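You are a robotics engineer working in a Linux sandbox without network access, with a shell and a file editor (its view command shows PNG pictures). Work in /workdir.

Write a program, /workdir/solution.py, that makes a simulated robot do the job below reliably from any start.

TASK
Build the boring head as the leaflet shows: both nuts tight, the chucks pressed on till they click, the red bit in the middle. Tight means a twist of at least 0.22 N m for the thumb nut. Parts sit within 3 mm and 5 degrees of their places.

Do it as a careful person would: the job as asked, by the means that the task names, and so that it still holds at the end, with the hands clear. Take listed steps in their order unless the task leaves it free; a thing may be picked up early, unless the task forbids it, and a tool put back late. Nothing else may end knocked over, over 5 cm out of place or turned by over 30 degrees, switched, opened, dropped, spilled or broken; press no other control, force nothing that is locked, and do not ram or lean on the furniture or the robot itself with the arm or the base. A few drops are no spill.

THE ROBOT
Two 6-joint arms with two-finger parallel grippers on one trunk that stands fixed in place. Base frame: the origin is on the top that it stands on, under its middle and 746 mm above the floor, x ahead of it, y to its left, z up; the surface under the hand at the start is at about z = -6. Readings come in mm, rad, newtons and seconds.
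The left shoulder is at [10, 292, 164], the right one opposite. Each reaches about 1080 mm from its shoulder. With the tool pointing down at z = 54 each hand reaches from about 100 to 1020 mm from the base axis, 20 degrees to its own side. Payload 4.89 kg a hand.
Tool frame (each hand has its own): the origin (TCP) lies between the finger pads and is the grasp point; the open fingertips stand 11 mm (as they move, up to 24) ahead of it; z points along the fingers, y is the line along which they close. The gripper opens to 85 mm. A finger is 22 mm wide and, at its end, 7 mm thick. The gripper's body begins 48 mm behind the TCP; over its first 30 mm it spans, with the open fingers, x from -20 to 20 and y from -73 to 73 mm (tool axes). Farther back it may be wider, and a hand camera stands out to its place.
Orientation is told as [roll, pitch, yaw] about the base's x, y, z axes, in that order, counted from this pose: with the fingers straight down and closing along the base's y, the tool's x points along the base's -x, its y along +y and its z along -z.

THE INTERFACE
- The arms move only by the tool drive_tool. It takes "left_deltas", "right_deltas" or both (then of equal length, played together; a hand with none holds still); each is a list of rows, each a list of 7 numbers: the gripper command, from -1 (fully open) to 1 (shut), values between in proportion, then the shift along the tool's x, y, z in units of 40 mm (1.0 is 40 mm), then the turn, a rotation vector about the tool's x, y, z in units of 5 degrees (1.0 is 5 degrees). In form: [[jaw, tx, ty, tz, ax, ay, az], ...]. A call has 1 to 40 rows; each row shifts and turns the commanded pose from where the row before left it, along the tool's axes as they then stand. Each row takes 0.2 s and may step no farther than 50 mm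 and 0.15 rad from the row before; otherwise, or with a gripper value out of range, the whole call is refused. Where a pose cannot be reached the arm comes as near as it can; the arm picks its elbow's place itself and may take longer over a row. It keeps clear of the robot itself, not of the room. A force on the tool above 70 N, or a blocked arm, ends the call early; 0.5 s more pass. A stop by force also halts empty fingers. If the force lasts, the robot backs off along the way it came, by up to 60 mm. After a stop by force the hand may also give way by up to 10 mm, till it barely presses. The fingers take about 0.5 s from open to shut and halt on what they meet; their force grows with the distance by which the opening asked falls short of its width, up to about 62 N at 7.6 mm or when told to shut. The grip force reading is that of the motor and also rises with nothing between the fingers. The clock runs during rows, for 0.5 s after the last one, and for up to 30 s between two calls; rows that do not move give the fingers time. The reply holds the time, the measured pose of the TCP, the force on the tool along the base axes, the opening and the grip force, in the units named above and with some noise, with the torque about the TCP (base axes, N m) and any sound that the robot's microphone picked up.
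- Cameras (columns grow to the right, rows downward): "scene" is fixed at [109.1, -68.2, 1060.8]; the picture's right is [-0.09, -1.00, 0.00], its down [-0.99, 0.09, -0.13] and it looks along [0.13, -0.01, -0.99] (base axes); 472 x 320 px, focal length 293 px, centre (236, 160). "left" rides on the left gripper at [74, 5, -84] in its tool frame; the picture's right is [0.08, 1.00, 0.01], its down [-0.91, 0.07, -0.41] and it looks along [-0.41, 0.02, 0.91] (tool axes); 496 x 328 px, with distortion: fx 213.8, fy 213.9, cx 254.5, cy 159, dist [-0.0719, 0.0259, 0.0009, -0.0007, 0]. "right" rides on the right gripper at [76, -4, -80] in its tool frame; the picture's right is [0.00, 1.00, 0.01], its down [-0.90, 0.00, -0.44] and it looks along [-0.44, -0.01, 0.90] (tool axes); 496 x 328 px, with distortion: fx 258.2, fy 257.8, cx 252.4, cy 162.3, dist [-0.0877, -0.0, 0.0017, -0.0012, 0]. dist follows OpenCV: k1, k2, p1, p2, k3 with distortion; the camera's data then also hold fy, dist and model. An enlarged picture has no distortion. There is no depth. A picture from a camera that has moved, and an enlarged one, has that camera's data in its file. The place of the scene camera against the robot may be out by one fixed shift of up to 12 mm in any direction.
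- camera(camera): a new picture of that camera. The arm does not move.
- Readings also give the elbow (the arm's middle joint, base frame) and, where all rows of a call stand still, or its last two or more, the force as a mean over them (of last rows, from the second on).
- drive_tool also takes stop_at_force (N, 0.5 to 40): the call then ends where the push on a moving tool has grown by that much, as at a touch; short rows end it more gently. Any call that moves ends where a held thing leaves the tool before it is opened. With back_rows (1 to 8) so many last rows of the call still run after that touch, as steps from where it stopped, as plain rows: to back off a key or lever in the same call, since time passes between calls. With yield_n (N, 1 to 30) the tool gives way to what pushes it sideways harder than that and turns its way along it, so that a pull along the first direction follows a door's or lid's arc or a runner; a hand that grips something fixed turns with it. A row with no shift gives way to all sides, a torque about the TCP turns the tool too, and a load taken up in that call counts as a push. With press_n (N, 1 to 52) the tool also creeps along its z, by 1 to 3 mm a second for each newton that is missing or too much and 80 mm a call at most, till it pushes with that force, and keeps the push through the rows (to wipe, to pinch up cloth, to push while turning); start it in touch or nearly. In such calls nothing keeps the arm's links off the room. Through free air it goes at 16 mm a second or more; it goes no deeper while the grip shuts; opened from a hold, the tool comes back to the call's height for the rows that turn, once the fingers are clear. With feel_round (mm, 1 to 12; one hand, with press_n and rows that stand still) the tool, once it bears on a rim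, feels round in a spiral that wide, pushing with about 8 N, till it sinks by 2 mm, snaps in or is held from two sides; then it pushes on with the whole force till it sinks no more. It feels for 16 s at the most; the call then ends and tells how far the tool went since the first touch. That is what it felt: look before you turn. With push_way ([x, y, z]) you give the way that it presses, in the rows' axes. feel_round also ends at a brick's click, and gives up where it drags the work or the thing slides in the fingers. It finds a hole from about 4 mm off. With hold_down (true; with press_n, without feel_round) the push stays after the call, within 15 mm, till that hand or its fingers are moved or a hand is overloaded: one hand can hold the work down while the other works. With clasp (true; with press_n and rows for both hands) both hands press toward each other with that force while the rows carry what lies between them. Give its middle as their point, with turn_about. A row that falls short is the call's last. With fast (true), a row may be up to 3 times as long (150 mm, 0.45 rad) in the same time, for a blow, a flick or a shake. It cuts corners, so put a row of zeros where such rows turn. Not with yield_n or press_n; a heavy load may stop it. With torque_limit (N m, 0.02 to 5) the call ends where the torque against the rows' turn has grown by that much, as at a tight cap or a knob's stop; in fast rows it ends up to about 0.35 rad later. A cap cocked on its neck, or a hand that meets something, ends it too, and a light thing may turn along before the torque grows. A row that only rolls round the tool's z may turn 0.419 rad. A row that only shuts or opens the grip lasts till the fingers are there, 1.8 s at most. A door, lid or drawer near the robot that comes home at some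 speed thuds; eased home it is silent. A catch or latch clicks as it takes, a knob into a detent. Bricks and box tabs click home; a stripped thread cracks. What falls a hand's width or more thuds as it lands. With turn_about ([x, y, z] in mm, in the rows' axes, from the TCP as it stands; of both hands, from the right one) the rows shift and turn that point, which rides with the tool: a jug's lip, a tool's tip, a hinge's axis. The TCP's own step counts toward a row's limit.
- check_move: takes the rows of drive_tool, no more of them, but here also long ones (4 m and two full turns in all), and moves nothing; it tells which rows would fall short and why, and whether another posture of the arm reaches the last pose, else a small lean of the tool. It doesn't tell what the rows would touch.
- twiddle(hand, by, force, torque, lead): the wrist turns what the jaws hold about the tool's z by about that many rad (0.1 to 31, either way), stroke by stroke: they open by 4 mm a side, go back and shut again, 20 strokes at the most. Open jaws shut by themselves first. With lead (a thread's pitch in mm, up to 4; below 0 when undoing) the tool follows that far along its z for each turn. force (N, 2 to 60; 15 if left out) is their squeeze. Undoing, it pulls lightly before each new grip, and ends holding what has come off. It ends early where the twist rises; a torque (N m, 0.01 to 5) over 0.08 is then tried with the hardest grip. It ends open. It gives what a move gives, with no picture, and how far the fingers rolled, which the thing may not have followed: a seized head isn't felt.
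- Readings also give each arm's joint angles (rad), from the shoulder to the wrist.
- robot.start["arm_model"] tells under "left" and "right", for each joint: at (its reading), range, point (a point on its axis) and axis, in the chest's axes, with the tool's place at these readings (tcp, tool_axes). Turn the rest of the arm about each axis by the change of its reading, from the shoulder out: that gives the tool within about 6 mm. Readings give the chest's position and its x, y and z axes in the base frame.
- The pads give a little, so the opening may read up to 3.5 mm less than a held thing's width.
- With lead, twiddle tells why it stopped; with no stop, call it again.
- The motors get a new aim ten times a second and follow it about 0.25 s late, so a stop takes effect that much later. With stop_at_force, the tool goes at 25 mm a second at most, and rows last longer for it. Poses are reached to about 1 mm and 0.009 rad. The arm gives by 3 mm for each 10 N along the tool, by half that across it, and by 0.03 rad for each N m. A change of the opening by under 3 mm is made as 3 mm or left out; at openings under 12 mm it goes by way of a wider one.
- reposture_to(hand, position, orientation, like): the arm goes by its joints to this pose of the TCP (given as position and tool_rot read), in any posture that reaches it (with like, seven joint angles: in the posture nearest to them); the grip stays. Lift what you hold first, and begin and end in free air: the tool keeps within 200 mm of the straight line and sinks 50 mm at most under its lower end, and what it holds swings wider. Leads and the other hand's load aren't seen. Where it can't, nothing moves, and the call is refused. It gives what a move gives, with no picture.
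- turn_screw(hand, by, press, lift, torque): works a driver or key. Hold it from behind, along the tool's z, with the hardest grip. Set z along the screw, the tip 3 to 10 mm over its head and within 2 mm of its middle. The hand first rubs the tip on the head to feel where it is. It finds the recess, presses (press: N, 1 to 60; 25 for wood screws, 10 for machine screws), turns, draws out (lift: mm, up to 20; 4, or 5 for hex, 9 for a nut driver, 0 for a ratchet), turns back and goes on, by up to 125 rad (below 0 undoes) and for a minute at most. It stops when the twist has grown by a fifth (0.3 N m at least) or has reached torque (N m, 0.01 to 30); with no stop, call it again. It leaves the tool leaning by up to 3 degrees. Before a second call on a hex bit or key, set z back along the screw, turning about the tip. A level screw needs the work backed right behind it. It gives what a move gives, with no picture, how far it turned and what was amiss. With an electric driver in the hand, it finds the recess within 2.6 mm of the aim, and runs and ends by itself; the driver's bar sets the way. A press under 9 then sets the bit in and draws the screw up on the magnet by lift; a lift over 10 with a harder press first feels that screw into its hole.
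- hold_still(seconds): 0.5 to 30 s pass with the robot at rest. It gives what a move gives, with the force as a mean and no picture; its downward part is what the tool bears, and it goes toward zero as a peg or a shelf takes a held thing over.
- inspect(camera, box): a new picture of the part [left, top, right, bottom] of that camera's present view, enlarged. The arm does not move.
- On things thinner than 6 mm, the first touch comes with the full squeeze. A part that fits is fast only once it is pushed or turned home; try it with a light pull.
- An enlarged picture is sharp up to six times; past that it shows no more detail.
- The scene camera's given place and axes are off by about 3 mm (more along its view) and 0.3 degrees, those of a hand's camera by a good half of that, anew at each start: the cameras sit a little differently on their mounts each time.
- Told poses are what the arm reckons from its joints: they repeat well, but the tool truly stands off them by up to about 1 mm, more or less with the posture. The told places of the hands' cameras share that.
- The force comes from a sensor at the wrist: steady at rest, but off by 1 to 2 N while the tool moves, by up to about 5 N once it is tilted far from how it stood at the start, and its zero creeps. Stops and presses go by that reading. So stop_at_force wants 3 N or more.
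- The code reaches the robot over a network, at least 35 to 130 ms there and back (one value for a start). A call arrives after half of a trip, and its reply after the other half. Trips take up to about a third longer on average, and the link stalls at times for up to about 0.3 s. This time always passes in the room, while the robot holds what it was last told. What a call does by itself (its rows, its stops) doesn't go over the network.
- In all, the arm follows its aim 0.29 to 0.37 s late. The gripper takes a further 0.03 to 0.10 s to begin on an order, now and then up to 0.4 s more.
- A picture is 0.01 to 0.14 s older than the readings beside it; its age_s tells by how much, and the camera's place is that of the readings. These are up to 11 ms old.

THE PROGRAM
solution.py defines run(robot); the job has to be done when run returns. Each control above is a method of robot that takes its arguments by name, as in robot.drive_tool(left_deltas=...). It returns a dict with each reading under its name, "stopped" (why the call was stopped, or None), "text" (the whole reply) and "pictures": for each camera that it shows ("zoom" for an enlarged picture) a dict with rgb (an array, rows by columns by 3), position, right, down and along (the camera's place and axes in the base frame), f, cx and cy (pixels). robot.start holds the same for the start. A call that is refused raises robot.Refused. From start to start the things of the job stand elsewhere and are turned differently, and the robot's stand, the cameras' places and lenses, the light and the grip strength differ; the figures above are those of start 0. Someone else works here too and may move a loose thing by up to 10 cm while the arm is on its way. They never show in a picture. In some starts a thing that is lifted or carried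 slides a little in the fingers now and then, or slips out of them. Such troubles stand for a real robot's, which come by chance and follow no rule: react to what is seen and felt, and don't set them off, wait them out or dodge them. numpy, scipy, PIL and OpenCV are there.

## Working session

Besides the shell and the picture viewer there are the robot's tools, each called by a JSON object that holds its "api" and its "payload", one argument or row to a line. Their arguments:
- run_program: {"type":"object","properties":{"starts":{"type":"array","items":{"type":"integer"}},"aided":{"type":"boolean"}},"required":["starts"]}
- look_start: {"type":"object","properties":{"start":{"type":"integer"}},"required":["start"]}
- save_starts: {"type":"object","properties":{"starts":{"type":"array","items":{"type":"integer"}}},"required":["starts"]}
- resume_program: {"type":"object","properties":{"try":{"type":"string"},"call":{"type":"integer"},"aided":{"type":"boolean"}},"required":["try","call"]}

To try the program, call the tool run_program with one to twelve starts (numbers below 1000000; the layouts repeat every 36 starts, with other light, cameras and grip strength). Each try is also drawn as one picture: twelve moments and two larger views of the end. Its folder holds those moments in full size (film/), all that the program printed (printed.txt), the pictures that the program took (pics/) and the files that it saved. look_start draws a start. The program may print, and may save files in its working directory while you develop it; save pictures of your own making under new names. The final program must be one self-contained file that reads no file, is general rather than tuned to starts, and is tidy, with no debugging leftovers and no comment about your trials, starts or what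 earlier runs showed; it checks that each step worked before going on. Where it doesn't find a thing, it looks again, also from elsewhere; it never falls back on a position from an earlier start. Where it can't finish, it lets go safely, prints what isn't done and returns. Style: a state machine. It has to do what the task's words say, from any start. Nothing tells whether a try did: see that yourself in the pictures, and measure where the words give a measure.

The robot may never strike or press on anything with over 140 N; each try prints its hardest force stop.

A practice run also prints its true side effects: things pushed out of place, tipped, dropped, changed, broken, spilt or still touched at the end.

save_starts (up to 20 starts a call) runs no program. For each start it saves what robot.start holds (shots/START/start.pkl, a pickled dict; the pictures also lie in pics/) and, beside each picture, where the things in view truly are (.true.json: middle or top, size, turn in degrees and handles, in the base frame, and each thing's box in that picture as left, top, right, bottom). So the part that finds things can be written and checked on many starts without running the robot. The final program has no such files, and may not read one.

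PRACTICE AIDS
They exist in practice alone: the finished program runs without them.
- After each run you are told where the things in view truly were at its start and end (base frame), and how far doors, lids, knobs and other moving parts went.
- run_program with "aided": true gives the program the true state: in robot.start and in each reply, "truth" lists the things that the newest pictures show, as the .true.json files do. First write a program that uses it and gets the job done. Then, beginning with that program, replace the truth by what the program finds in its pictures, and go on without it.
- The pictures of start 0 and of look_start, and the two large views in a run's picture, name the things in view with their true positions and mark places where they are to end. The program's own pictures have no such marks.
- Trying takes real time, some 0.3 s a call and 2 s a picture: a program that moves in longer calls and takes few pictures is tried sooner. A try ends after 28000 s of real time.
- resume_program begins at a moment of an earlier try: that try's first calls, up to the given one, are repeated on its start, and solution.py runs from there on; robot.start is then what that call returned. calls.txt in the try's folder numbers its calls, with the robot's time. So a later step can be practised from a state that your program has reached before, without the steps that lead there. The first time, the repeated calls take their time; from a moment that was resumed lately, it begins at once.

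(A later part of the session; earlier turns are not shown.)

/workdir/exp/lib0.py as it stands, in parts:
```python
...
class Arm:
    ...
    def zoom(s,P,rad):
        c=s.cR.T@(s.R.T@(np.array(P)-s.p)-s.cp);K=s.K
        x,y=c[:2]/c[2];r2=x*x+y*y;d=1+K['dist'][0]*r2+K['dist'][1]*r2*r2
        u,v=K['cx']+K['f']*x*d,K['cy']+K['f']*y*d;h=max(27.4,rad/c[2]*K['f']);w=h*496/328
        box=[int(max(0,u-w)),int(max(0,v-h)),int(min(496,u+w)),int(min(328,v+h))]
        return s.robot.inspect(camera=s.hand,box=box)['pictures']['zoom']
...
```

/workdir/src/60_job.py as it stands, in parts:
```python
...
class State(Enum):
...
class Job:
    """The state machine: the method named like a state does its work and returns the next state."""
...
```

```bash
cd /workdir && grep -c "hand on the robot" runs/042_start177/printed.txt; grep -c "arm near" runs/042_start177/printed.txt; cat src/25_robot.py; cat src/90_dev.py; sed -n 150,260p runs/042_start177/calls.txt | tr '\n' ';'; echo; ls runs/042_start177/pics | grep png | sed -n 40,110p | tr '\n' ' '
```

```text
6
14
# ---------------------------------------------------------------- the robot's shape

UPPER_ARM, FOREARM, WRIST_ASIDE, WRIST_LINK, TOOL_LENGTH = 425.0, 392.0, 133.9, 100.0, 242.0
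JOINT_LOW = np.array([-2.85, -1.55, 0.25, -1.05, 0.3, -2.95])
JOINT_HIGH = np.array([2.85, 1.85, 2.74, 4.65, 2.8, 2.95])
WIDE_OPEN = 85.0
TRUNK = [Body(Pose(), [tube(114, -12, 20), tube(100, 20, 80), box(180, 66, 76, 130, -21, -5)]),
         Body(Pose([10, 0, 120], turn(Y, -20 * DEG)), [box(60, 44, 0, 700)]),
         *(Body(Pose([60, y, 0]), [tube(150, -12, 20), tube(130, 20, 100), tube(124, 100, 240)]) for y in (-420, 420))]
FOOT_PLATES = [Body(Pose([60, y, 0]), [box(200, 200, -12, 0)]) for y in (-420, 420)]


def fingertip(opening):
    """How far the fingertips stand ahead of the TCP."""
    return float(np.interp(opening, [0, 10, 25, 40, 55, 70, 85], [23.8, 24, 23.8, 22.3, 19.9, 16, 10.7]))


def finger_solids(opening):
    """The fingers in the tool's frame: the four solids of their ends first, then links and palm."""
    tip, inner, outer = fingertip(opening), opening / 2, 63 + opening / 8.5
    pieces = [(22, inner, inner + 7, tip - 6, tip), (22, inner, inner + 13, tip - 38, tip - 6),
              (38, inner + 2, inner + 34, tip - 62, tip - 38), (40, inner + 2, outer, -85, tip - 62)]
    return [box(width, y1 - y0, z0, z1, 0, side * (y0 + y1) / 2)
            for width, y0, y1, z0, z1 in pieces for side in (-1, 1)] + [box(40, 80, -85, -48)]


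def link_body(start, end, radius):
    return Body(Pose(start, swing(Z, end - start)), [tube(2 * radius, 0, round(norm(end - start)))])


class Linkage:
    """The kinematics of the arm on one side: 1 is left, -1 is right."""

    def __init__(self, side):
        self.side, self.shoulder = side, np.array([60.0, 420.0 * side, 164.0])

    def plane(self, q1):
        """The level directions along the arm and toward the side on which its wrist sits."""
        c, s = np.cos(q1), np.sin(q1)
        return np.array([c, -self.side * s, 0]), np.array([-s, -self.side * c, 0])

    def chain(self, q):
        ahead, aside = self.plane(q[0])
        upper, fore, link = (ahead * np.sin(a) + Z * np.cos(a) for a in np.cumsum([q[1], q[2], np.pi / 2 - q[3]]))
        elbow = self.shoulder + UPPER_ARM * upper
        return aside, elbow, elbow + FOREARM * fore, link

    def tool_at(self, q):
        aside, _, wrist, link = self.chain(q)
        z = self.side * cross(link, aside) * np.sin(q[4]) + aside * np.cos(q[4])
        x = turn(z, -self.side * q[5]) @ -link
        return Pose(wrist + WRIST_ASIDE * aside + WRIST_LINK * link + TOOL_LENGTH * z, np.c_[x, cross(z, x), z])

    def links(self, q):
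        """Start, end and radius of each link, from the shoulder out."""
        aside, elbow, wrist, link = self.chain(q)
        second = wrist + WRIST_ASIDE * aside
        return [(self.shoulder, self.shoulder + 212 * aside, 64),
                (self.shoulder + 138 * aside, elbow + 138 * aside, 58),
                (elbow - 50 * aside, elbow + 212 * aside, 64),
                (elbow, wrist, 48),
                (wrist - 60 * aside, second, 42),
                (second - 60 * link, second + WRIST_LINK * link, 42)]

    def joints(self, pose, leeway=0.0):
        """The joint angles for a pose of the tool, or None where it is out of reach."""
        d = pose.p - TOOL_LENGTH * pose.z - self.shoulder
        if norm(d[:2]) < WRIST_ASIDE + 40:
            return None
        q1 = wrap(-self.side * heading(d) - np.arcsin(WRIST_ASIDE / norm(d[:2])))
        ahead, aside = self.plane(q1)
        link = self.side * unit(cross(aside, pose.z))
        out, up = (d - WRIST_LINK * link) @ ahead, (d - WRIST_LINK * link)[2]
        q3 = np.arccos(np.clip((out ** 2 + up ** 2 - UPPER_ARM ** 2 - FOREARM ** 2) / (2 * UPPER_ARM * FOREARM), -1, 1))
        q2 = np.arctan2(out, up) - np.arctan2(FOREARM * np.sin(q3), UPPER_ARM + FOREARM * np.cos(q3))
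        q4 = q2 + q3 + np.arctan2(link[2], link @ ahead)
        q6 = -self.side * np.arctan2(link @ pose.R[:, 1], -link @ pose.R[:, 0])
        q = np.array([q1, q2, q3, q4, angle_between(pose.z, aside), q6])
        return q if np.all((JOINT_LOW - leeway < q) & (q < JOINT_HIGH + leeway)) else None




# ================================================================ development harness
import pickle, time, traceback, sys, re
np.set_printoptions(precision=1, suppress=True, linewidth=220)
LIMIT, MOST_CALLS = 3600, 2000
class _Rec:
    def __init__(s, robot):
        s.robot, s.Refused, s.start, s.log, s.t = robot, robot.Refused, robot.start, [], 0
        s.keep('start', {}, robot.start)
    def keep(s, name, k, r):
        r = dict(r)
        r['pictures'] = {n: dict(p, rgb=cv2.imencode('.png', p['rgb'])[1]) for n, p in r.get('pictures', {}).items() if name in ('camera', 'inspect')}
        s.log.append((name, k, r)); s.t = r.get('time_s', s.t)
    def __getattr__(s, name):
        def call(**k):
            if s.t > LIMIT or len(s.log) > MOST_CALLS or 'JOB' in globals() and (JOB.setbacks > 15 or JOB.steps > 300): raise SystemError('dev limit')
            r = getattr(s.robot, name)(**k); s.keep(name, k, r)
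            h = 'left' if 'left_deltas' in k or k.get('hand') == 'left' else 'right'
            if name == 'check_move':
                if 'every row' not in r['text']: print('     x', len(k[h+'_deltas']), r['text'][:150].replace('\n', ' '))
            elif name in ('drive_tool', 'twiddle'):
                ex = [l for l in r['text'].split('\n') if not l.startswith(('left_', 'right_', 'chest', 'head pan', 'time_s', 'left joints', 'right joints', 'stopped', 'stops so far')) and l != r['stopped']]
                o = ' '.join(f'{a[:5]}{b:.0f}' for a, b in k.items() if a in ('press_n', 'feel_round', 'stop_at_force'))
                st = re.sub(r'stopped in row \d+ \(\w+ hand\): |; the commanded pose.*', '', r['stopped'] or ''); st = 'TOUCH' if 'as much as was asked' in st else 'SANK' if 'it sank' in st else st[:110]
                if ex or o or st: print(f"  #{len(s.log)-1} {name[:2]} {o} p{np.array(r[h+'_position'])} F{np.array(r[h+'_ft_force']).round().astype(int)} o{r[h+'_opening']}", st, re.sub(r'the \w+ tool went since the first touch', '', str(ex or ''))[:200])
            return r
        return call
def _t(t): return f"{t.kind.name} {t.score:.2f} {t.middle} t{t.pose.tilt/DEG:.0f} y{t.pose.yaw/DEG:.0f}"
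_N = {'ball bearing':BEARING,'geared spindle':SPINDLE,'thumb nut':NUT,'quick chuck':CHUCK,'gear cover':COVER,'thick washer':WASHER,'red dowel bit':RED_BIT,'black dowel bit':BLACK_BIT}
def _true(p):
    t = next((e[2].get('truth') for e in JOB.robot.log[::-1] if e[0] == 'drive_tool'), None) or []
    t = [x for x in (t['things'] if isinstance(t, dict) else t) if _N.get(x['name']) is p.kind]
    if not t: return ''
    x = min(t, key=lambda x: norm(x['centre'] - p.middle)); return f"TRUE{x['centre'] - p.middle} t{x['tilt']}"
def _wrap(cls, name, before=None, after=None):
    f = getattr(cls, name)
    def g(self, *a, **k):
        b = before(self, *a) if before else None
        r = f(self, *a, **k)
        if after: after(self, r, b, *a)
        return r
    setattr(cls, name, g)
_SC = []
for _s in State:
    if _s is not State.END:
        _wrap(Job, _s.name.lower(), lambda j, n=_s.name: (_SC.append((len(j.robot.log)-1, n, len(j.scene.todo), [(t.kind.name, t.pose.p, t.pose.R, t.scale, t.score, t in j.scene.seated, t is j.part) for t in j.scene.things])), n != 'CHOOSE' and print(f"{j.robot.t:.0f}s #{len(j.robot.log)-1} >{n} {j.arm.name[0]} {j.part.kind.name if j.part else ''}")))
_wrap(Job, 'calibrate', None, lambda j, r, b: print('   mount', j.arm.mount * [1, 1, 1, 1000, 1000, 1000], 'offset', j.arm.offset, f's {j.scene.scale:.4f}', j.housing.pose.p))
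_wrap(Scene, 'doubt', lambda s, p: print('DOUBT: ', _t(p)))
_wrap(Job, 'touch', None, lambda j, r, b, p, *a: print(f'   touch {r:+.2f}'))
_wrap(Scene, 'find_small', lambda s, *v: list(s.things), lambda s, r, b, v, n, *a: print('   found', '; '.join(_t(t) for t in s.things if t not in b or n == 10 and t.kind.large), 'LACKS', [k.name for k in GRIPS if s.lacks(k)]))
_wrap(Scene, 'confirm', lambda s, p, v: p.middle, lambda s, r, b, p, v: print('   confirm', _t(p), 'moved', p.middle - b, _true(p)))
_wrap(Space, 'plans', lambda *a: time.process_time(), lambda s, r, b, *a: print(f'   plans {len(r)} {time.process_time()-b:.1f}s', *[f'{p.cost:.1f} {tuple(p.grip)[:4]} o{p.opening:.0f} {p.direct}' for p in r[:1]]))
_wrap(Job, 'pick', lambda j: print(f'   PLAN {j.plan.cost:.0f} {tuple(j.plan.grip)[:4]} o{j.plan.opening:.0f} lean{angle_between(j.plan.tool.z, -Z)/DEG:.0f} skew{norm(rotvec((j.plan.tool*j.plan.load.hold).R@j.part.pose.R.T))/DEG:.0f}'))
_wrap(Job, 'insert', None, lambda j, r, b: r is State.FASTEN and print('   foot-home', j.part.kind.name, j.part.pose.p - j.on_seat(j.seat.home)))
_wrap(Job, 'check', None, lambda j, r, b: print('   checked', _true(j.part)))
_fit = fit
def fit(thing, *a, **k):
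    p = thing.pose.p; r = _fit(thing, *a, **k)
    if sys._getframe(1).f_code.co_name in ('check', 'calibrate', 'find_bearing_on'): print('   fit', sys._getframe(1).f_code.co_name, _t(r), 'moved', r.pose.p - p)
    return r
def run(robot):
    rec = _Rec(robot); t0 = time.time()
    try:
        global JOB; JOB = Job(rec); JOB.run()
    except Exception:
        traceback.print_exc(file=sys.stdout)
    print(f'END sim {rec.t:.0f}s real {time.time()-t0:.0f}s cpu {time.process_time():.0f}s')
    pickle.dump(rec.log, open('log.pkl', 'wb')); pickle.dump(_SC, open('scenes.pkl', 'wb')); print('\n' * 3000)
150 236.8 s drive_tool;151 238.2 s drive_tool;152 238.4 s check_move;153 239.7 s drive_tool;154 240.9 s drive_tool;155 243.4 s drive_tool;156 244.4 s drive_tool;157 247.5 s drive_tool;158 248.4 s drive_tool;159 250.0 s drive_tool;160 251.1 s drive_tool;161 252.5 s drive_tool;162 252.6 s inspect;163 256.0 s check_move;164 262.2 s drive_tool;165 262.5 s check_move;166 267.2 s drive_tool;167 267.3 s inspect;168 267.6 s check_move;169 273.3 s drive_tool;170 273.4 s inspect;171 274.0 s check_move;172 280.0 s drive_tool;173 280.1 s inspect;174 280.2 s inspect;175 280.4 s inspect;176 280.5 s inspect;177 287.3 s check_move;178 290.1 s drive_tool;179 290.2 s inspect;180 290.4 s check_move;181 293.6 s drive_tool;182 293.7 s inspect;183 295.6 s check_move;184 298.6 s drive_tool;185 299.7 s drive_tool;186 299.9 s check_move;187 301.6 s drive_tool;188 307.7 s check_move;189 315.3 s drive_tool;190 315.9 s check_move;191 324.0 s drive_tool;192 324.3 s inspect;193 324.6 s check_move;194 324.9 s check_move;195 333.6 s drive_tool;196 335.7 s drive_tool;197 335.8 s inspect;198 340.3 s check_move;199 340.4 s check_move;200 340.6 s check_move;201 341.8 s drive_tool;202 342.9 s drive_tool;203 343.1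 s check_move;204 344.9 s drive_tool;205 350.6 s check_move;206 359.4 s drive_tool;207 367.6 s drive_tool;208 367.7 s inspect;209 368.1 s check_move;210 376.8 s drive_tool;211 385.2 s drive_tool;212 385.4 s inspect;213 390.1 s check_move;214 390.2 s check_move;215 390.3 s check_move;216 391.6 s drive_tool;217 392.8 s drive_tool;218 392.9 s check_move;219 394.6 s drive_tool;220 400.1 s check_move;221 407.4 s drive_tool;222 407.6 s check_move;223 415.2 s drive_tool;224 415.3 s inspect;225 415.5 s check_move;226 415.6 s check_move;227 418.9 s drive_tool;228 419.0 s inspect;229 420.7 s check_move;230 423.6 s drive_tool;231 424.7 s drive_tool;232 424.9 s check_move;233 426.6 s drive_tool;234 426.8 s check_move;235 429.4 s drive_tool;236 429.5 s inspect;237 429.6 s inspect;238 429.8 s inspect;239 429.9 s inspect;240 430.7 s check_move;241 432.9 s drive_tool;242 433.0 s inspect;243 433.2 s inspect;244 433.3 s inspect;245 433.4 s inspect;246 434.4 s check_move;247 441.8 s drive_tool;248 442.2 s check_move;249 445.3 s drive_tool;250 445.4 s inspect;251 445.6 s inspect;252 445.7 s inspect;253 445.8 s inspect;254 446.3 s check_move;255 453.4 s drive_tool;256 453.6 s inspect;257 453.7 s inspect;258 453.9 s inspect;259 454.0 s inspect;260 454.6 s check_move;
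099_zoom.png 1000_zoom.png 1001_zoom.png 1004_zoom.png 1005_zoom.png 1006_zoom.png 1007_zoom.png 1010_zoom.png 1011_zoom.png 1012_zoom.png 1013_zoom.png 1016_zoom.png 1018_zoom.png 1019_zoom.png 1020_zoom.png 1023_zoom.png 1024_zoom.png 1025_zoom.png 1026_zoom.png 1029_zoom.png 102_zoom.png 1030_zoom.png 1031_zoom.png 1032_zoom.png 1035_zoom.png 1036_zoom.png 1037_zoom.png 1038_zoom.png 1041_zoom.png 1042_zoom.png 1043_zoom.png 1044_zoom.png 1048_zoom.png 1049_zoom.png 1050_zoom.png 1051_zoom.png 1054_zoom.png 1055_zoom.png 1056_zoom.png 1057_zoom.png 1060_zoom.png 1061_zoom.png 1062_zoom.png 1063_zoom.png 1066_zoom.png 1067_zoom.png 1068_zoom.png 1069_zoom.png 1072_zoom.png 1073_zoom.png 1074_zoom.png 1075_zoom.png 1079_zoom.png 1080_zoom.png 1081_zoom.png 1082_zoom.png 1086_zoom.png 1087_zoom.png 1088_zoom.png 1089_zoom.png 1092_zoom.png 1093_zoom.png 1094_zoom.png 1095_zoom.png 1100_zoom.png 1101_zoom.png 1102_zoom.png 1103_zoom.png 1108_zoom.png 1109_zoom.png 1110_zoom.png 
```

```bash
cd /workdir && cat tools/build.sh tools/exp.sh tools/mkres.py tools/ends2.py; cat tools/replay.py | head -60; ls tools; cat src/35_scene.py | sed -n 1,110p
```

```text
cd /workdir; if [ "$1" = final ]; then cat src/[0-8]*.py > solution.py; else cat src/*.py > solution.py; fi; python3 -c "import solution" && wc -l solution.py
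cd /workdir; cat src/*.py exp/$1.py > solution.py; python3 -c "import solution"
# mkres.py RUN CALL : writes exp/res.py, which carries the job on from that call with the scene as it then stood
exec(open('/workdir/tools/replay.py').read())
r=Run(sys.argv[1]);j=job_at(r,int(sys.argv[2]));sc=j.scene
d=dict(th=[(t.kind.name,t.pose.p.tolist(),t.pose.R.tolist(),float(t.scale),float(t.score),sc.seated.index(t) if t in sc.seated else -1) for t in sc.things],todo=len(sc.todo),table=float(sc.table),scale=sc.scale,arms=[(a.mount.tolist(),a.offset.tolist()) for a in r.arms.values()])
open('/workdir/exp/res.py','w').write(f'''

_D = {d!r}
STOP_AT = {int(sys.argv[3]) if len(sys.argv)>3 else 0}
def _survey(j):
    KK = {{k.name: k for k in list(globals().values()) if isinstance(k, Kind)}}; sc = j.scene; S = []
    for k, p, R, s, q, i in _D['th']:
        t = Thing(KK[k], Pose(np.array(p), np.array(R)), s); t.score = q; sc.things.append(t)
        if i >= 0: S.append((i, t))
    sc.seated = [t for i, t in sorted(S)]; sc.table, sc.scale, sc.todo = _D['table'], _D['scale'], SEATS[len(SEATS) - _D['todo']:]
    sc.place_bench(Pose(j.housing.pose.p, attitude(wrap(j.housing.pose.yaw - np.pi / 2, np.pi)))); sc.unseen[:] = False; j.lost_at = j.housing.middle
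    for a, (m, o) in zip(j.arms, _D['arms']):
        a.mount, a.offset, a.calibrated = np.array(m), np.array(o), True; a.pose = a.pose.shifted(a.offset)
    return State.CHOOSE
Job.survey = _survey
_choose = Job.choose
Job.choose = lambda j: State.FINISH if len(j.scene.todo) <= STOP_AT else _choose(j)
''')
# for each run: the latest close-up that shows the given point (the first black bit)
import cv2,glob,sys,json,numpy as np
T=[]
for a in sys.argv[2:]:
    n,*p=a.split(',');p=np.array(p,float);d=glob.glob(f'/workdir/runs/04*_start{n}')[-1]
    F=sorted(glob.glob(d+'/pics/*zoom.png'),key=lambda s:int(s.split('/')[-1].split('_')[0]))[::-1]
    for i,f in enumerate(F):
        c=json.load(open(f[:-3]+'json'));c=c.get('camera',c) if isinstance(c.get('camera'),dict) else c
        l=np.array([c['right'],c['down'],c['along']])@(p-c['position']);u=l[:2]/l[2]*c['f']+[c['cx'],c['cy']];im=cv2.imread(f)
        if l[2]>0 and 15<u[0]<im.shape[1]-15 and 15<u[1]<im.shape[0]-15: break
    cv2.circle(im,tuple(int(x) for x in u),40,(0,255,0),1);im=cv2.resize(im,(330,218));cv2.putText(im,f'{n} -{i}',(5,20),0,.6,(0,255,255),2);T.append(im)
cv2.imwrite(f'/workdir/out/{sys.argv[1]}.png',np.hstack(T))
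exec(open('/workdir/tools/runlog.py').read())
_m=open('/workdir/tools/mock.py').read();exec(_m[_m.index('from scipy'):_m.index("if __name__")])
KK={k.name:k for k in list(globals().values()) if isinstance(k,Kind)}
KK["stand"]=BOARD;ORDER=[s.kind for s in SEATS+[MOUNTED_SEAT]]
def job_at(r,call,state=None):
    """the Job as it stood at the last state entered at or before that call, on a mock robot"""
    S=pickle.load(open(r.d+'/scenes.pkl','rb'));c,n,todo,th=[e for e in S if e[0]<=call and state in(None,e[1])][-1]
    st=dict(r.start,pictures={'left':r.reply(1)['pictures']['left'],'right':r.reply(2)['pictures']['right']})
    rb=Mock(st);j=Job(rb);sc=j.scene;sc.table,sc.scale=r.table,r.scale;sc.todo=SEATS[len(SEATS)-todo:]
    for k,p,R,s,q,seated,me in th:
        t=Thing(KK[k],Pose(p,R),s);t.score=q;sc.things.append(t)
        if seated: sc.seated.append(t)
        if me: j.part=t
    sc.seated.sort(key=lambda t:(ORDER.index(t.kind),j.housing.into(t.middle)[0]))
    sc.place_bench(Pose(j.housing.pose.p,attitude(wrap(j.housing.pose.yaw-np.pi/2,np.pi))))
    e=next(e[2] for e in r.log[c::-1] if 'left_position' in e[2])
    for a in j.arms:
        rb.P[a.name]=Pose(e[a.name+'_position'],tool_axes(*e[a.name+'_tool_rot'][::-1]));a.calibrated=True
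    for a in j.arms:a.note(rb.reply())
    return j
def top(j,c,half=130,extra=(),k=2.5):
    g=np.arange(-half,half,1/k);P=np.stack(np.meshgrid(c[0]-g,c[1]-g,indexing='ij'),-1).reshape(-1,2);H=np.zeros(len(P))
    for z in (2,5,9,15,22,28,45,70,100,160):
        for b in j.scene.things+j.scene.fixtures+TRUNK:
            H[b.distance(np.c_[P,np.full(len(P),j.scene.table+z)],1)<0]=z
    im=cv2.applyColorMap((np.sqrt(H/160)*255).astype(np.uint8).reshape(len(g),-1),cv2.COLORMAP_VIRIDIS)
    for pts,col in extra:
        for p in pts: cv2.circle(im,(int((c[1]-p[1]+half)*k),int((c[0]-p[0]+half)*k)),1,col,-1)
    return im
def crop(v,t,T,rad=45,size=300):
    im=cv2.copyMakeBorder(draw(v,T,k=4),900,900,900,900,0);c=(v.project(t.middle)*4).astype(int)+900;h=int(rad*v.pixels_per_mm(t.middle)*4)
    return cv2.resize(im[c[1]-h:c[1]+h,c[0]-h:c[0]+h],(size,size),interpolation=cv2.INTER_AREA)
def who(sp,tool,opening=85,load=None):
    B=sp.bodies;out=[]
    if sp.arm.joints(tool,.15) is None: return 'ik',sp.arm.joints(tool,9)
    g=sp.gaps(tool,opening,load,.15);i=int(g.argmin());M,R=sp.middles,sp.radii;w='self/table'
    for k,b in enumerate(B):
        sp.bodies=B[:k]+B[k+1:];sp.middles=np.delete(M,k,0);sp.radii=np.delete(R,k)
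        if sp.gaps(tool,opening,load,.15)[i]>g[i]+.01: w=getattr(getattr(b,'kind',0),'name',f'body{k-len(B)}')
    sp.bodies,sp.middles,sp.radii=B,M,R
    return round(g[i]),w,(f'link{(i-len(g)+36)//9+2}' if i>=len(g)-36 else 'hand')
def holding(name,call,side,width):
    r=Run(name);j=job_at(r,call,'INSERT');a=j.arm=j.arms[side];a.load=Load(j.part,a.pose.inv()*j.part.pose,width*r.scale);j.robot.o[a.name]=a.opening=a.asked=a.load.width;return r,j,a
def why(sp,goal,opening):
    start=sp.arm.pose;ends=[(e.p[:2],sp.room(e,opening)) for e in (start,goal)];print('start',start.p,sp.arm.q,'ends',[round(e[1],1) for e in ends],who(sp,start,opening,sp.arm.load),'goal q',sp.arm.joints(goal))
    least=lambda pose:min(CRUISE_GAP,*(gap+.1*norm(pose.p[:2]-xy)-3 for xy,gap in ends))
    for h in max(start.p[2],goal.p[2])+np.array([0,35,70,120,190,280]):
        ac=sp.swings([start,goal],h);P=through([start,*ac,goal],ROW_SHIFT,ROW_TWIST)
        bad=[(i,p.p.round(),who(sp,p,opening,sp.arm.load),round(least(p))) for i,p in enumerate(P) if sp.room(p,opening)<=least(p)]
        print('  h',round(h),len(ac),len(P),len(bad),bad[:2])
bench.py
bench2.py
build.sh
cache.py
ends.py
ends2.py
env.py
exp.sh
g.sh
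grips.py
last.sh
m1.py
m2.py
m3.py
m4.py
m5.py
m6.py
mc.py
mcshow.py
measure.py
mkres.py
mock.py
mont.py
peers.py
pr.sh
reads.py
refind.py
replay.py
rests.py
routes.py
rstat.py
runlog.py
showlog.py
smoke.py
startposes.py
stat1.py
stat2.py
sub.py
sum.sh
surveymock.py
t1.py
t2.py
t3.py
t4.py
t5.py
t6.py
tight.py
tight2.py
truth.py
unused.py
v11.py
verify.py
# ---------------------------------------------------------------- what is where

FAINT, LIKELY, PROMISING, SURE = 0.28, 0.4, 0.47, 0.54
MOST_TROUBLES = 7

# The room around the housing, which is bolted to the middle of the bench; x points away from the robot.
WORK_AREA = box(760, 1230, -50, 50, 20)
SIDE_WALL = box(3000, 2000, -700, 1500, 0, -1620)
LEAFLET_ROOM, UNKNOWN_ROOM = box(400, 900, 0, 290, 420), box(1200, 1400, 0, 290)


class Scene:
    """All that is known of the table and the things on it, and the seats that are still to be filled."""

    def __init__(self):
        self.table, self.scale, self.todo = -6.0, 1.0, list(SEATS)
        self.things, self.seated, self.doubted = [], [], []
        self.place_bench(Pose([280, 90, 0]))

    def place_bench(self, pose):
        """Lays out the area to be searched: around the housing, and till that is found, ahead of the robot."""
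        cells, shape = Chart.GRID.reshape(-1, 3), Chart.GRID.shape[:2]
        free = np.all([body.distance(cells) > 4 for body in TRUNK], axis=0)
        self.bench, self.top = pose, (free & (Body(pose, [WORK_AREA]).distance(cells) < 0)).reshape(shape)
        self.unseen = self.top.copy()

    @property
    def fixtures(self):
        """The wall, and the leaflet with its props or else all the room in which it may stand."""
        props = [Body(t.pose, [box(300, 420, -130, 0, -150)], t.scale) for t in self.of(LEAFLET)]
        doubt = Body(self.bench, [LEAFLET_ROOM if self.of(HOUSING) else UNKNOWN_ROOM])
        return [Body(self.bench, [SIDE_WALL])] + (props or [doubt])

    @property
    def large(self):
        """The large things, on which others may lie and which may hide them; a doubtful cover is left out."""
        return [t for t in self.things if t.kind.large and (t.kind is not COVER or t.score > SURE)]

    def of(self, kind):
        return [t for t in self.things if t.kind is kind]

    def loose(self, *kinds):
        return [t for t in self.things if t.kind in kinds and t not in self.seated]

    def besides(self, thing):
        return [t for t in self.things if t is not thing]

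    def ground(self, points, without=None):
        """The height of the level face on which a thing would lie at each point."""
        heights = np.full(len(points), self.table)
        for thing in self.large:
            local = thing.into(points)
            for solid in thing.filled:
                if solid.form == "box" and thing.pose.tilt < 0.1 and thing is not without:
                    over = np.all(np.abs(local - solid.middle)[:, :2] < solid.half[:2], axis=1)
                    heights[over] = np.maximum(heights[over], thing.out(Z * solid.z1)[2])
        return heights

    def guesses(self, kind, point, yaw):
        """The ways in which a thing of the kind may lie with its mark near the point."""
        if kind.large:
            yaws = [yaw + a + b for a in np.arange(0, kind.period, np.pi) for b in (-0.06, 0, 0.06)]
            rolls = np.arange(4 if kind is COVER else 1) * np.pi / 2
            levels, turns = [self.table], [attitude(a, kind.rests[0]) @ turn(X, roll) for a in yaws for roll in rolls]
        else:
            levels = np.unique(self.ground(point + np.vstack([circle(4), circle(9), circle(14)])))
            turns = [attitude(a * DEG, tilt) @ turn(Z, spin) for tilt in kind.rests
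                     for a in range(0, 360, 12 if tilt else 360)
                     for spin in np.unique(np.arange(0, 1, 0.5 if tilt else 0.25) * kind.period)]
        for level, axes, scale in product(levels, turns, (0.94, 1, 1.06) if kind is LEAFLET else [self.scale]):
            yield Thing(kind, Pose(R=axes), scale).resting(np.r_[point[:2], level])

    def identify(self, kind, point, yaw, views):
        """The best reading, if any, of what lies near the point as a thing of the kind."""
        guesses = list(self.guesses(kind, point, yaw))
        views = views_of(guesses[0], views)
        if not kind.large:
            around = point + circle(15)
            views = sorted(views, key=lambda v: -v.shows(around, self.large).sum() * v.pixels_per_mm(point))[:3]
        reach, reaches = (24, (14, 8, 5, 3)) if kind.large else (10, (4, 3, 2))
        freedom = {HOUSING: slack((8, 8, 4), scale=0.05), LEAFLET: slack(scale=0.04)}.get(kind, slack())
        ranked = [t for t in sweep(guesses, views, reach) if self.is_credible(t, views)]
        firsts = list({(round(t.pose.tilt, 1), t.pose.z @ ranked[0].pose.z < -0.5): t for t in ranked[::-1]}.values())
        others = [t for t in self.large if t.kind is not kind]
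        readings = [fit(t, views, freedom, reaches, others) for t in dict.fromkeys(ranked[:3] + firsts)]
        if kind is COVER:
            readings += [level_or_askew(t, views, others) for t in readings if t.score < SURE]
        return best_first(t for t in readings if self.is_credible(t, views))[:1]

    def is_credible(self, thing, views):
        """A part must show its paint if it lies, be sunk into nothing, and be propped if it leans.

        A toppled cover cannot be told from the robot's foot plates, and a bit stands only low down.
        """
        kind, tilt = thing.kind, thing.pose.tilt
        if kind is COVER and tilt > 45 * DEG:
            apart = all(gap_between(plate, thing) > 15 for plate in FOOT_PLATES)
            sunk = thing.surface(30)[:, 2].min() < self.table - 4
            return apart and not sunk and painted(Thing(COVER_BODY, thing.pose, thing.scale), views) > 0.4
        if kind.large:
            return True
        buried = thing.middle[2] < self.ground(thing.middle[None])[0] - 2.5
        if buried or abs(thing.pose.z[2]) < 0.5 and not views_of_paint(thing, views):
            return False
        gaps = np.array([body.distance(thing.surface(5)) for body in TRUNK + self.large])
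        steady = stable(kind, tilt) or (thing.pose.p[2] < self.table + 10 if kind in BITS else gaps.min() < 4)
        return steady and np.mean(gaps < -2.5, axis=1).max() < 0.12

    def spot(self, kind, chart, tries, look=None):
        """Readings of the clearest patches with the kind's look, or another's, that no known thing accounts for."""
```

```bash
cd /workdir && cat > /tmp/m177.py <<'E'
import cv2,glob,numpy as np
d='runs/042_start177/pics'
F=sorted(glob.glob(d+'/*zoom.png'),key=lambda s:int(s.split('/')[-1].split('_')[0]))
n=[int(f.split('/')[-1].split('_')[0]) for f in F]
print(n[36:75])
sel=F[44:60]
T=[]
for f in sel:
    im=cv2.resize(cv2.imread(f),(400,264));cv2.putText(im,f.split('/')[-1][:4],(5,20),0,.6,(0,255,255),2);T.append(im)
cv2.imwrite('out/m177.png',np.vstack([np.hstack(T[i:i+4]) for i in range(0,16,4)]))
E
python3 /tmp/m177.py; grep -l "robot's body" runs/*/printed.txt | wc -l; grep -h -o "the arm was blocked ([^)]*)" runs/*/printed.txt | sort | uniq -c; grep -c "robot's body" runs/*/printed.txt | grep -v ':0'
```

```text
[113, 116, 120, 148, 151, 155, 158, 186, 192, 195, 198, 199, 200, 201, 205, 208, 220, 225, 238, 242, 256, 260, 268, 269, 270, 271, 274, 275, 276, 277, 283, 284, 285, 286, 289, 290, 291, 292, 295]
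42
      2 the arm was blocked (arm near the other arm)
     17 the arm was blocked (arm near the robot's body)
      3 the arm was blocked (forearm on something outside)
      6 the arm was blocked (hand on the robot's body)
runs/004_start0/printed.txt:5
runs/005_start0/printed.txt:9
runs/005_start36/printed.txt:9
runs/005_start72/printed.txt:10
runs/009_start0/printed.txt:1
runs/010_start0/printed.txt:5
runs/015_start6/printed.txt:5
runs/019_start1/printed.txt:4
runs/019_start5/printed.txt:1
runs/019_start9/printed.txt:1
runs/020_start1/printed.txt:27
runs/020_start15/printed.txt:4
runs/020_start16/printed.txt:7
runs/020_start19/printed.txt:5
runs/020_start5/printed.txt:4
runs/021_start13/printed.txt:1
runs/021_start15/printed.txt:4
runs/021_start16/printed.txt:3
runs/021_start6/printed.txt:2
runs/022_start40/printed.txt:1
runs/023_start42/printed.txt:1
runs/023_start52/printed.txt:3
runs/025_start22/printed.txt:1
runs/025_start28/printed.txt:5
runs/027_start33/printed.txt:3
runs/027_start79/printed.txt:1
runs/028_start76/printed.txt:2
runs/028_start78/printed.txt:1
runs/032_start74/printed.txt:4
runs/032_start77/printed.txt:1
runs/033_start124/printed.txt:4
runs/033_start127/printed.txt:1
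runs/035_start140/printed.txt:19
runs/035_start141/printed.txt:3
runs/035_start342/printed.txt:2
runs/037_start123/printed.txt:27
runs/037_start124/printed.txt:4
runs/037_start126/printed.txt:1
runs/037_start143/printed.txt:40
runs/037_start145/printed.txt:20
runs/040_start193/printed.txt:1
runs/042_start177/printed.txt:20
```

View /workdir/out/m177.png

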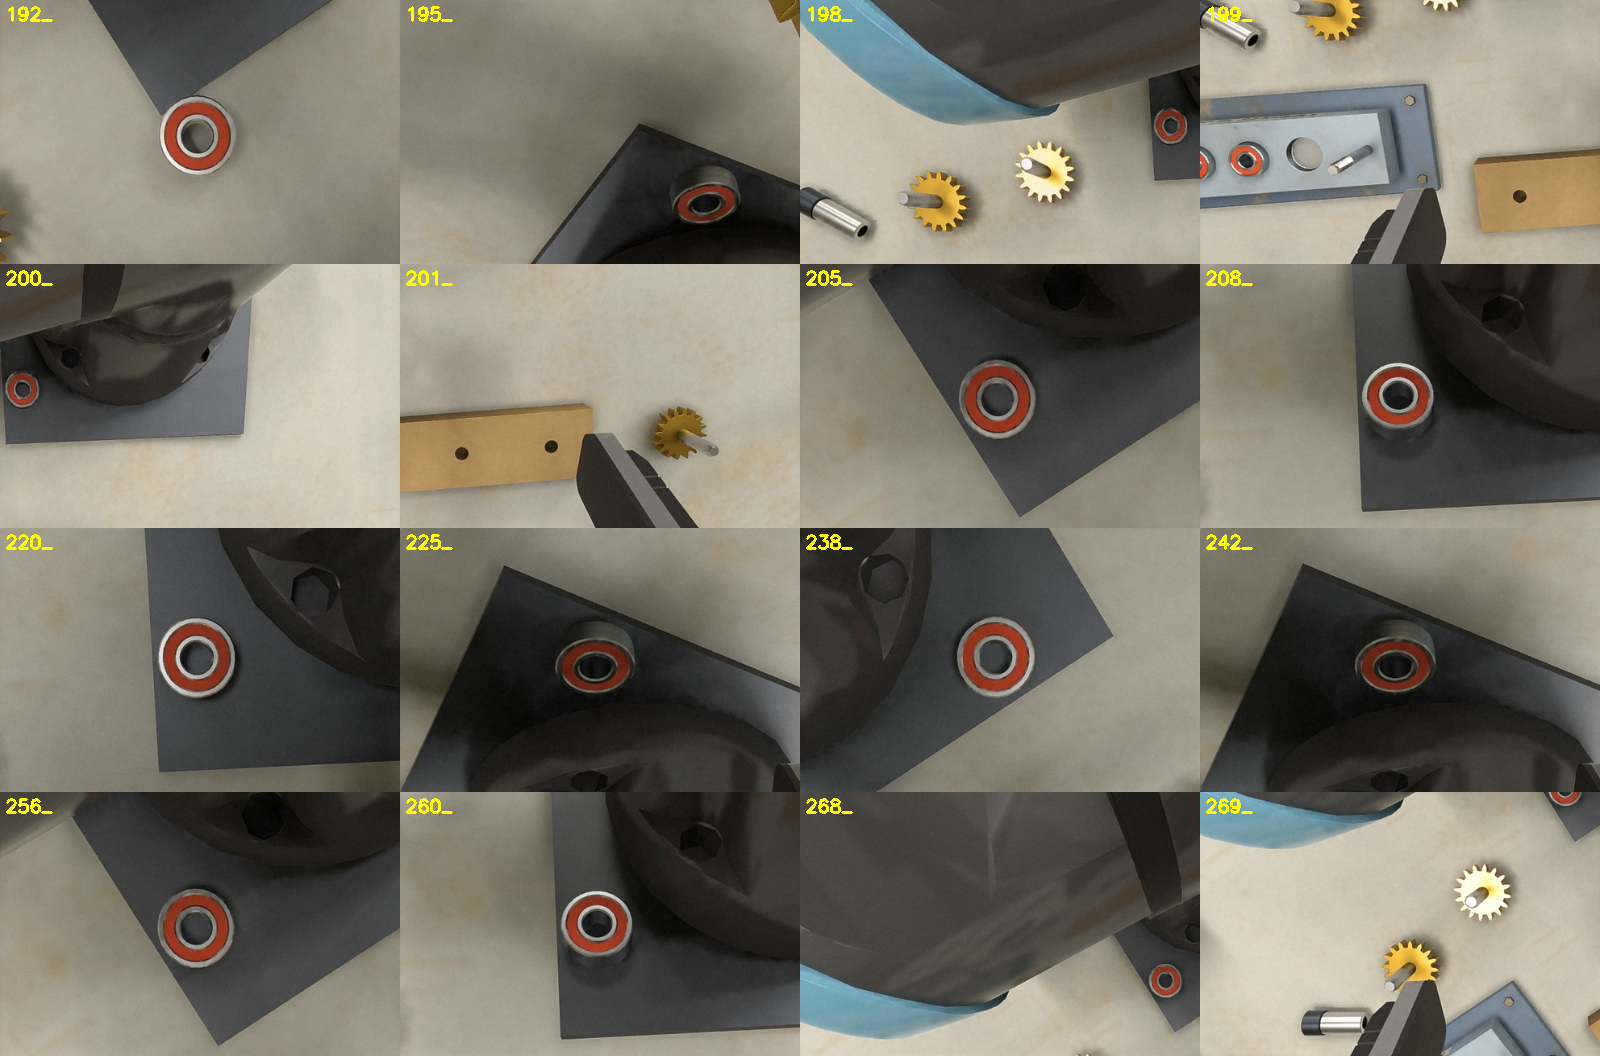

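```bash
cd /workdir && grep -h "robot's body" runs/037_start143/printed.txt | cut -c1-200 | sort | uniq -c | sort -rn | head -8; grep -l "arm was blocked (arm near the robot" runs/*/printed.txt; cat tools/mock.py; cat tools/runlog.py; ls shots | tr '\n' ' '
```

```text
      2      x 9 right hand would fall short: row 1, 2, 3 (row 1: the arm would meet the robot's body; short by 31.0 mm and 0.0 rad; another posture of the arm reaches
      2      x 8 right hand would fall short: row 1 (row 1: the arm would meet the robot's body; short by 14.0 mm and 0.0 rad; another posture of the arm reaches the l
      2      x 38 right hand would fall short: row 1, 2, 3, 16, 17, 18, 19, 20, 21, 22, 23, 24, 25, 26, 27, 28, 29 (row 1: the arm would meet the robot's body; short by
      2      x 20 right hand would fall short: row 1, 2 (row 1: the arm would meet the robot's body; short by 29.0 mm and 0.0 rad; another posture of the arm reaches th
      2      x 14 right hand would fall short: row 1, 2, 3 (row 1: the arm would meet the robot's body; short by 31.0 mm and 0.0 rad; another posture of the arm reaches
      2      x 12 right hand would fall short: row 1, 2, 3 (row 1: the arm would meet the robot's body; short by 31.0 mm and 0.0 rad; another posture of the arm reaches
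      1      x 9 right hand would fall short: row 1 (row 1: the arm would meet the robot's body; short by 12.0 mm and 0.0 rad; another posture of the arm reaches the l
      1      x 8 right hand would fall short: row 1 (row 1: the arm would meet the robot's body; short by 12.0 mm and 0.0 rad; another posture of the arm reaches the l
runs/037_start123/printed.txt
runs/040_start193/printed.txt
runs/042_start177/printed.txt
# kinematic stand-in for the robot, with things placed from saved truth; tests the planning alone
exec(open('/workdir/tools/env.py').read())
from scipy.spatial.transform import Rotation
class Mock:
    class Refused(Exception): pass
    def __init__(s,st):
        s.st=st;s.P={h:Pose(st[h+'_position'],tool_axes(0)) for h in('left','right')};s.o={'left':85,'right':85};s.start=s.reply();s.n=0
    def reply(s):
        r=dict(stopped=None,text='')
        for h,P in s.P.items():
            q=Linkage(1 if h=='left' else -1).joints(P,.2)
            r.update({h+'_position':list(P.p),h+'_tool_rot':list(Rotation.from_matrix(P.R@np.diag([-1.,1,-1])).as_euler('xyz')),h+'_joint angles':list(np.insert(q,2,0)),h+'_opening':s.o[h]})
        return r
    def camera(s,camera): return s.st
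    def check_move(s,**k): return dict(text='every row is in reach')
    def drive_tool(s,**k):
        h='left' if 'left_deltas' in k else 'right'
        for r in k[h+'_deltas']:
            r=np.array(r);assert norm(r[1:4])*40<50 and norm(r[4:])*5*DEG<.15;s.P[h]=s.P[h]*Pose(r[1:4]*40,turn(r[4:],5*DEG));s.o[h]=(1-r[0])*42.5;s.n+=1
        return s.reply()
if __name__=='__main__':
  import os
  for s in map(int,sys.argv[1:]):
    st=pickle.load(open(f'shots/{s}/start.pkl','rb'));rb=Mock(st);j=Job(rb);sc=j.scene
    sc.table,sc.scale,_,th=pickle.load(open(f'out/scene{s}.pkl','rb'));KK={k.name:k for k in list(globals().values()) if isinstance(k,Kind)};print('==',s)
    for n,p,R,q in th: sc.things.append(Thing(KK[n],Pose(p,R),sc.scale));sc.things[-1].score=q
    truth=pickle.load(open(f'runs/011_start{s}/log.pkl','rb'))[1];T=[true_thing(t,sc.scale) for t in truth if t['name'] in NAMES]
    d=np.median([u.middle-t.middle for t in sc.things for u in T if u.kind is t.kind and norm(u.middle-t.middle)<12],axis=0);sc.table+=d[2]
    for t in sc.things:t.pose=t.pose.shifted(d)
    for u in T:
        u.score=.9;low=u.surface(2)[:,2].min()-sc.table
        if low<3:u.pose=u.pose.shifted(-low*Z)
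    sc.things=[t for t in sc.things if t.kind not in GRIPS and not(t.kind is LEAFLET and s in(18,73)) or t.kind in GRIPS and sum(u.kind is t.kind for u in T)<count_of(t.kind) and not any(clash(t,u) for u in T)]+T
    sc.place_bench(Pose(j.housing.pose.p,attitude(wrap(j.housing.pose.yaw-np.pi/2,np.pi))))
    for a in j.arms:a.rise(400-a.pose.p[2])
    while j.todo:
        if j.choose() is State.SEARCH: print('missing',j.seat.kind.name);j.todo.pop(0);continue
        part=j.part;arms=sorted(j.arms,key=j.prospect)
        for a in arms:
            t0=time.time();n=rb.n;j.engage(a,part.middle);f=j.space().face(part.middle,170);t1=time.time();sp=j.space();pl=sp.plans(part,j.seat_poses());t2=time.time()
            p=next((p for p in pl[:60] if sp.reach(p.tool.shifted(HOVER*Z),p.opening)),None)
            if not(p and f and p.cost<7+31*(part.kind is CHUCK)+3*(part.kind is WASHER)) or time.time()-t0>6:
                print(f'{part.kind.name} {part.score:.2f} {part.middle.round()} t{part.pose.tilt/DEG:.0f} {a.name} face {f} {t1-t0:.1f}+{t2-t1:.1f}+{time.time()-t2:.1f}s rows {rb.n-n} plans {len(pl)}',p and (round(float(p.cost),1),tuple(p.grip)[:4],round(p.opening),p.direct,round(float(p.tool.R[2,1]),2)),a.other.pose.p.round())
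            if p:break
        part.pose=j.seat_poses()[0];sc.seated.append(part);j.todo.pop(0)
exec(open('/workdir/tools/env.py').read())
import re
class Run:
    class Refused(Exception): pass
    def __init__(s,d):
        s.d=d=glob.glob(f'/workdir/runs/{d}')[0];s.log=pickle.load(open(d+'/log.pkl','rb'));s.start=s.log[0][2];s.txt=open(d+'/printed.txt').read()
        s.arms={'left':Arm(s,'left',1),'right':Arm(s,'right',-1)};l,r=s.arms.values();l.other,r.other=r,l
        m=re.findall(r'mount \[(.*?)\] offset \[(.*?)\] s (\S+) \[(.*?)\]',s.txt);f=lambda t:np.array(t.split(),float)
        for a,e in zip((l,r),m): a.mount=f(e[0])/[1,1,1,1e3,1e3,1e3];a.offset=f(e[1]);s.scale=float(e[2]);s.hp=f(e[3]);s.table=s.hp[2]
    def reply(s,i):
        r=dict(s.log[i][2]);r['pictures']={n:dict(p,rgb=cv2.imdecode(p['rgb'],1)) for n,p in r['pictures'].items()};return r
    def camera(s,camera): return s.reply(1 if camera=='left' else 2)
    def inspect(s,**k): return s.reply(s.i)
    def view(s,i):
        while s.log[i][0]!='inspect': i-=1
        s.i=i
        for a in s.arms.values(): a.note(next(e[2] for e in s.log[i::-1] if a.name+'_position' in e[2]))
        a=s.arms[s.log[i][1]['camera']];v=a.picture([0]*4);v.tool=a.pose;v.i=i;return v
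    def views(s,a,b): return [s.view(i) for i in range(a,b+1) if s.log[i][0]=='inspect']
    def truth(s,i):
        t=s.log[i][2].get('truth',[]);t=t['things'] if isinstance(t,dict) else t
        return [true_thing(x,s.scale) for x in t if x['name'] in NAMES]
    def near(s,v,kind=None):
        return min((t for t in s.truth(v.i) if kind in(None,t.kind)),key=lambda t:norm(v.project(t.middle)-v.size/2))
0 1 10 1000 1001 1002 1003 1004 1005 1006 1007 1008 1009 1010 1011 1012 1013 1014 1015 1016 1017 1018 1019 11 12 13 14 15 16 17 18 19 2 3 36 37 4 40 44 5 52 53 54 6 7 72 73 8 9 
```

```bash
cd /workdir && cat > exp/short.py <<'E'

_rec = Job.recover
def _recover(j):
    s = _rec(j)
    return State.END if j.setbacks > 2 else s
Job.recover = _recover
E
sh tools/exp.sh short
```

```text
(no output)
```

{"api": "resume_program", "payload": {
  "try": "042_start177",
  "call": 172,
  "aided": true
}}

```text
start 177: the program ran to its end; ended at 754 s after 279 calls; force stops 0; side effects: none; picture: runs/043_start177/film.png
truly, at the start (base frame, mm): ball bearing middle [425.0, -67.0, 3.0], turned 80.0 degrees; geared spindle middle [313.0, 542.0, 28.0], turned -27.0 degrees; ball bearing middle [173.0, 330.0, 3.0], turned 92.0 degrees; geared spindle middle [170.0, 161.0, 28.0], turned 75.0 degrees; ball bearing middle [171.0, -14.0, 3.0], turned 5.0 degrees; geared spindle middle [153.0, 243.0, 28.0], turned 50.0 degrees; black dowel bit middle [331.0, -268.0, 35.0], turned -89.0 degrees; red dowel bit middle [331.0, -229.0, 35.0], turned -89.0 degrees; gear cover middle [467.0, 116.0, 12.0], turned -101.0 degrees; thick washer middle [328.0, -100.0, 25.0], turned -89.0 degrees; thick washer middle [336.0, -139.0, 26.0], turned -85.0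 degrees; quick chuck middle [176.0, 76.0, 7.0], turned 55.0 degrees; quick chuck middle [246.0, -59.0, 7.0], turned -174.0 degrees; quick chuck middle [466.0, 305.0, 7.0], turned 106.0 degrees; thumb nut middle [132.0, -58.0, 5.0], turned 2.0 degrees; head leaflet middle [648.0, 28.0, 121.0], turned -87.0 degrees
truly, at the end (base frame, mm): ball bearing middle [275.0, 90.0, 27.0], turned 126.0 degrees; geared spindle middle [313.0, 542.0, 28.0], turned -27.0 degrees; ball bearing middle [122.0, 339.0, 3.0], turned 94.0 degrees; geared spindle middle [170.0, 161.0, 28.0], turned 75.0 degrees; ball bearing middle [276.0, 50.0, 27.0], turned -9.0 degrees; geared spindle middle [153.0, 243.0, 28.0], turned 50.0 degrees; black dowel bit middle [331.0, -268.0, 35.0], turned -89.0 degrees; red dowel bit middle [331.0, -229.0, 35.0], turned -89.0 degrees; black dowel bit middle [330.0, -189.0, 35.0], turned -89.0 degrees; gear cover middle [467.0, 116.0, 12.0], turned -101.0 degrees; thick washer middle [328.0, -100.0, 25.0], turned -89.0 degrees; thick washer middle [336.0, -139.0, 26.0], turned -85.0 degrees; quick chuck middle [176.0, 76.0, 7.0], turned 55.0 degrees; quick chuck middle [246.0, -59.0, 7.0], turned -174.0 degrees; quick chuck middle [466.0, 305.0, 7.0], turned 106.0 degrees; thumb nut middle [132.0, -58.0, 5.0], turned 2.0 degrees
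```

```bash
cd /workdir && grep -v '^$' runs/043_start177/printed.txt | cut -c1-260 | tail -75
```

```text
600s #199 >SEARCH r 
   found  LACKS ['bearing']
611s #207 >SEARCH l 
617s #209 >SEARCH l 
617s #209 >SEARCH l 
617s #209 >SEARCH l 
617s #209 >SEARCH l 
617s #209 >EXAMINE l bearing
   plans 13 0.2s 2.0 (26, 5, 0, 0) o40 True
   plans 12 0.2s 1.8 (26, 5, 0, 0) o40 True
   confirm bearing 0.82 [277.   50.5  28.4] t1 y-0 moved [-1.9  0.3 -9.1] TRUE[-1.  -0.5 -1.4] t0
628s #215 >APPROACH l bearing
   plans 0 1.6s
APPROACH: the left hand has no way to take the bearing
628s #215 >RECOVER l bearing
633s #218 >EXAMINE l bearing
   plans 13 0.3s 5.9 (26, 7.6, 0, 0) o40 True
   plans 13 0.3s 6.0 (26, 7.6, 0, 0) o40 True
   confirm bearing 0.81 [275.5  50.5  32.3] t1 y1 moved [ 0.3  0.3 -0.4] TRUE[ 0.5 -0.5 -5.3] t0
648s #226 >FASTEN r bearing
  #230 dr stop_4 p[274.9  50.5  56.4] F[0 0 1] o0.0 TOUCH 
  #232 dr press52 p[274.9  50.4  56.3] F[-2  1 51] o0.0  
   touch +0.09
661s #234 >CHECK r bearing
   fit check bearing 0.80 [275.2  50.5  32.3] t0 y1 moved [0.1 0.2 0.2]
The bearing at -39 mm is seated.
   checked TRUE[ 0.9 -0.3 -5.1] t0
664s #237 >EXAMINE r bearing
   plans 26 1.3s 61.6 (26, 13.4, 45, 5.7) o40 False
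   plans 78 4.2s 57.6 (26, 4.5, 15, 0) o40 False
     x 21 right hand would fall short: row 21 (row 21: the arm would meet the robot's body; short by 10.0 mm and 0.0 rad; no clear posture reaches the last pose
   confirm bearing 0.77 [121.8 338.9   8.5] t0 y-0 moved [-2.2  0.   0.5] TRUE[ 0.2  0.1 -5.5] t0
689s #247 >APPROACH r bearing
   plans 74 4.2s 57.1 (26, 4.5, 15, 0) o40 False
     x 4 right hand would fall short: row 4 (row 4: the arm would meet the other arm; short by 45.0 mm and 0.0 rad; another posture of the arm reaches the last
     x 5 right hand would fall short: row 5 (row 5: the arm would meet the other arm; short by 52.0 mm and 0.017 rad; another posture of the arm reaches the la
  #251 dr  p[133.2 328.3  79.2] F[ 1 -1  0] o40.1 the arm was blocked (hand on the robot's body) 
APPROACH: the right hand did not get where it was sent (stopped in row 4 (right hand): the arm was blocked (hand on the robot's body); the commanded pose is now the measured one)
695s #251 >RECOVER r bearing
698s #254 >EXAMINE r bearing
   plans 27 1.3s 62.2 (26, 13.4, 45, 5.7) o40 False
   plans 74 4.3s 57.1 (26, 4.5, 15, 0) o40 False
   confirm bearing 0.75 [123.4 338.    8.5] t0 y0 moved [ 1.6 -0.9  0. ] TRUE[-1.4  1.  -5.5] t0
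723s #262 >APPROACH l bearing
   plans 26 1.3s 61.3 (26, 13.4, 45, 5.7) o40 False
  #264 dr  p[144.  327.4  82.8] F[ 0  0 -2] o39.5 the arm was blocked (arm near the robot's body) 
APPROACH: the left hand did not get where it was sent (stopped in row 13 (left hand): the arm was blocked (arm near the robot's body); the commanded pose is now the measured one)
728s #264 >RECOVER l bearing
731s #267 >EXAMINE l bearing
   plans 26 1.2s 61.3 (26, 13.4, 45, 5.7) o40 False
   plans 79 4.5s 57.5 (26, 4.5, 15, 0) o40 False
   confirm bearing 0.70 [121.9 338.1   8.5] t0 y0 moved [-1.5  0.1  0. ] TRUE[ 0.1  0.9 -5.5] t0
745s #273 >APPROACH l bearing
   plans 26 1.2s 61.3 (26, 13.4, 45, 5.7) o40 False
  #275 dr  p[145.  327.6  83. ] F[ 0  0 -1] o40.1 the arm was blocked (arm near the robot's body) 
APPROACH: the left hand did not get where it was sent (stopped in row 12 (left hand): the arm was blocked (arm near the robot's body); the commanded pose is now the measured one)
750s #275 >RECOVER l bearing
     x 4 left hand would fall short: row 4 (row 4: the arm would meet the robot's body; short by 11.0 mm and 0.0 rad; no clear posture reaches the last pose fr
Not done: the bearing at +0 mm along the housing.
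Not done: the bearing at +39 mm along the housing.
Not done: the spindle at +39 mm along the housing.
Not done: the spindle at +0 mm along the housing.
Not done: the spindle at -39 mm along the housing.
Not done: the cover at +0 mm along the housing.
Not done: the washer at -87 mm along the housing.
Not done: the washer at +87 mm along the housing.
Not done: the nut at -87 mm along the housing.
Not done: the nut at +87 mm along the housing.
Not done: the chuck at -39 mm along the housing.
Not done: the chuck at +0 mm along the housing.
Not done: the chuck at +39 mm along the housing.
Not done: the black bit at -39 mm along the housing.
Not done: the red bit at +0 mm along the housing.
Not done: the black bit at +39 mm along the housing.
END sim 754s real 416s cpu 117s
```

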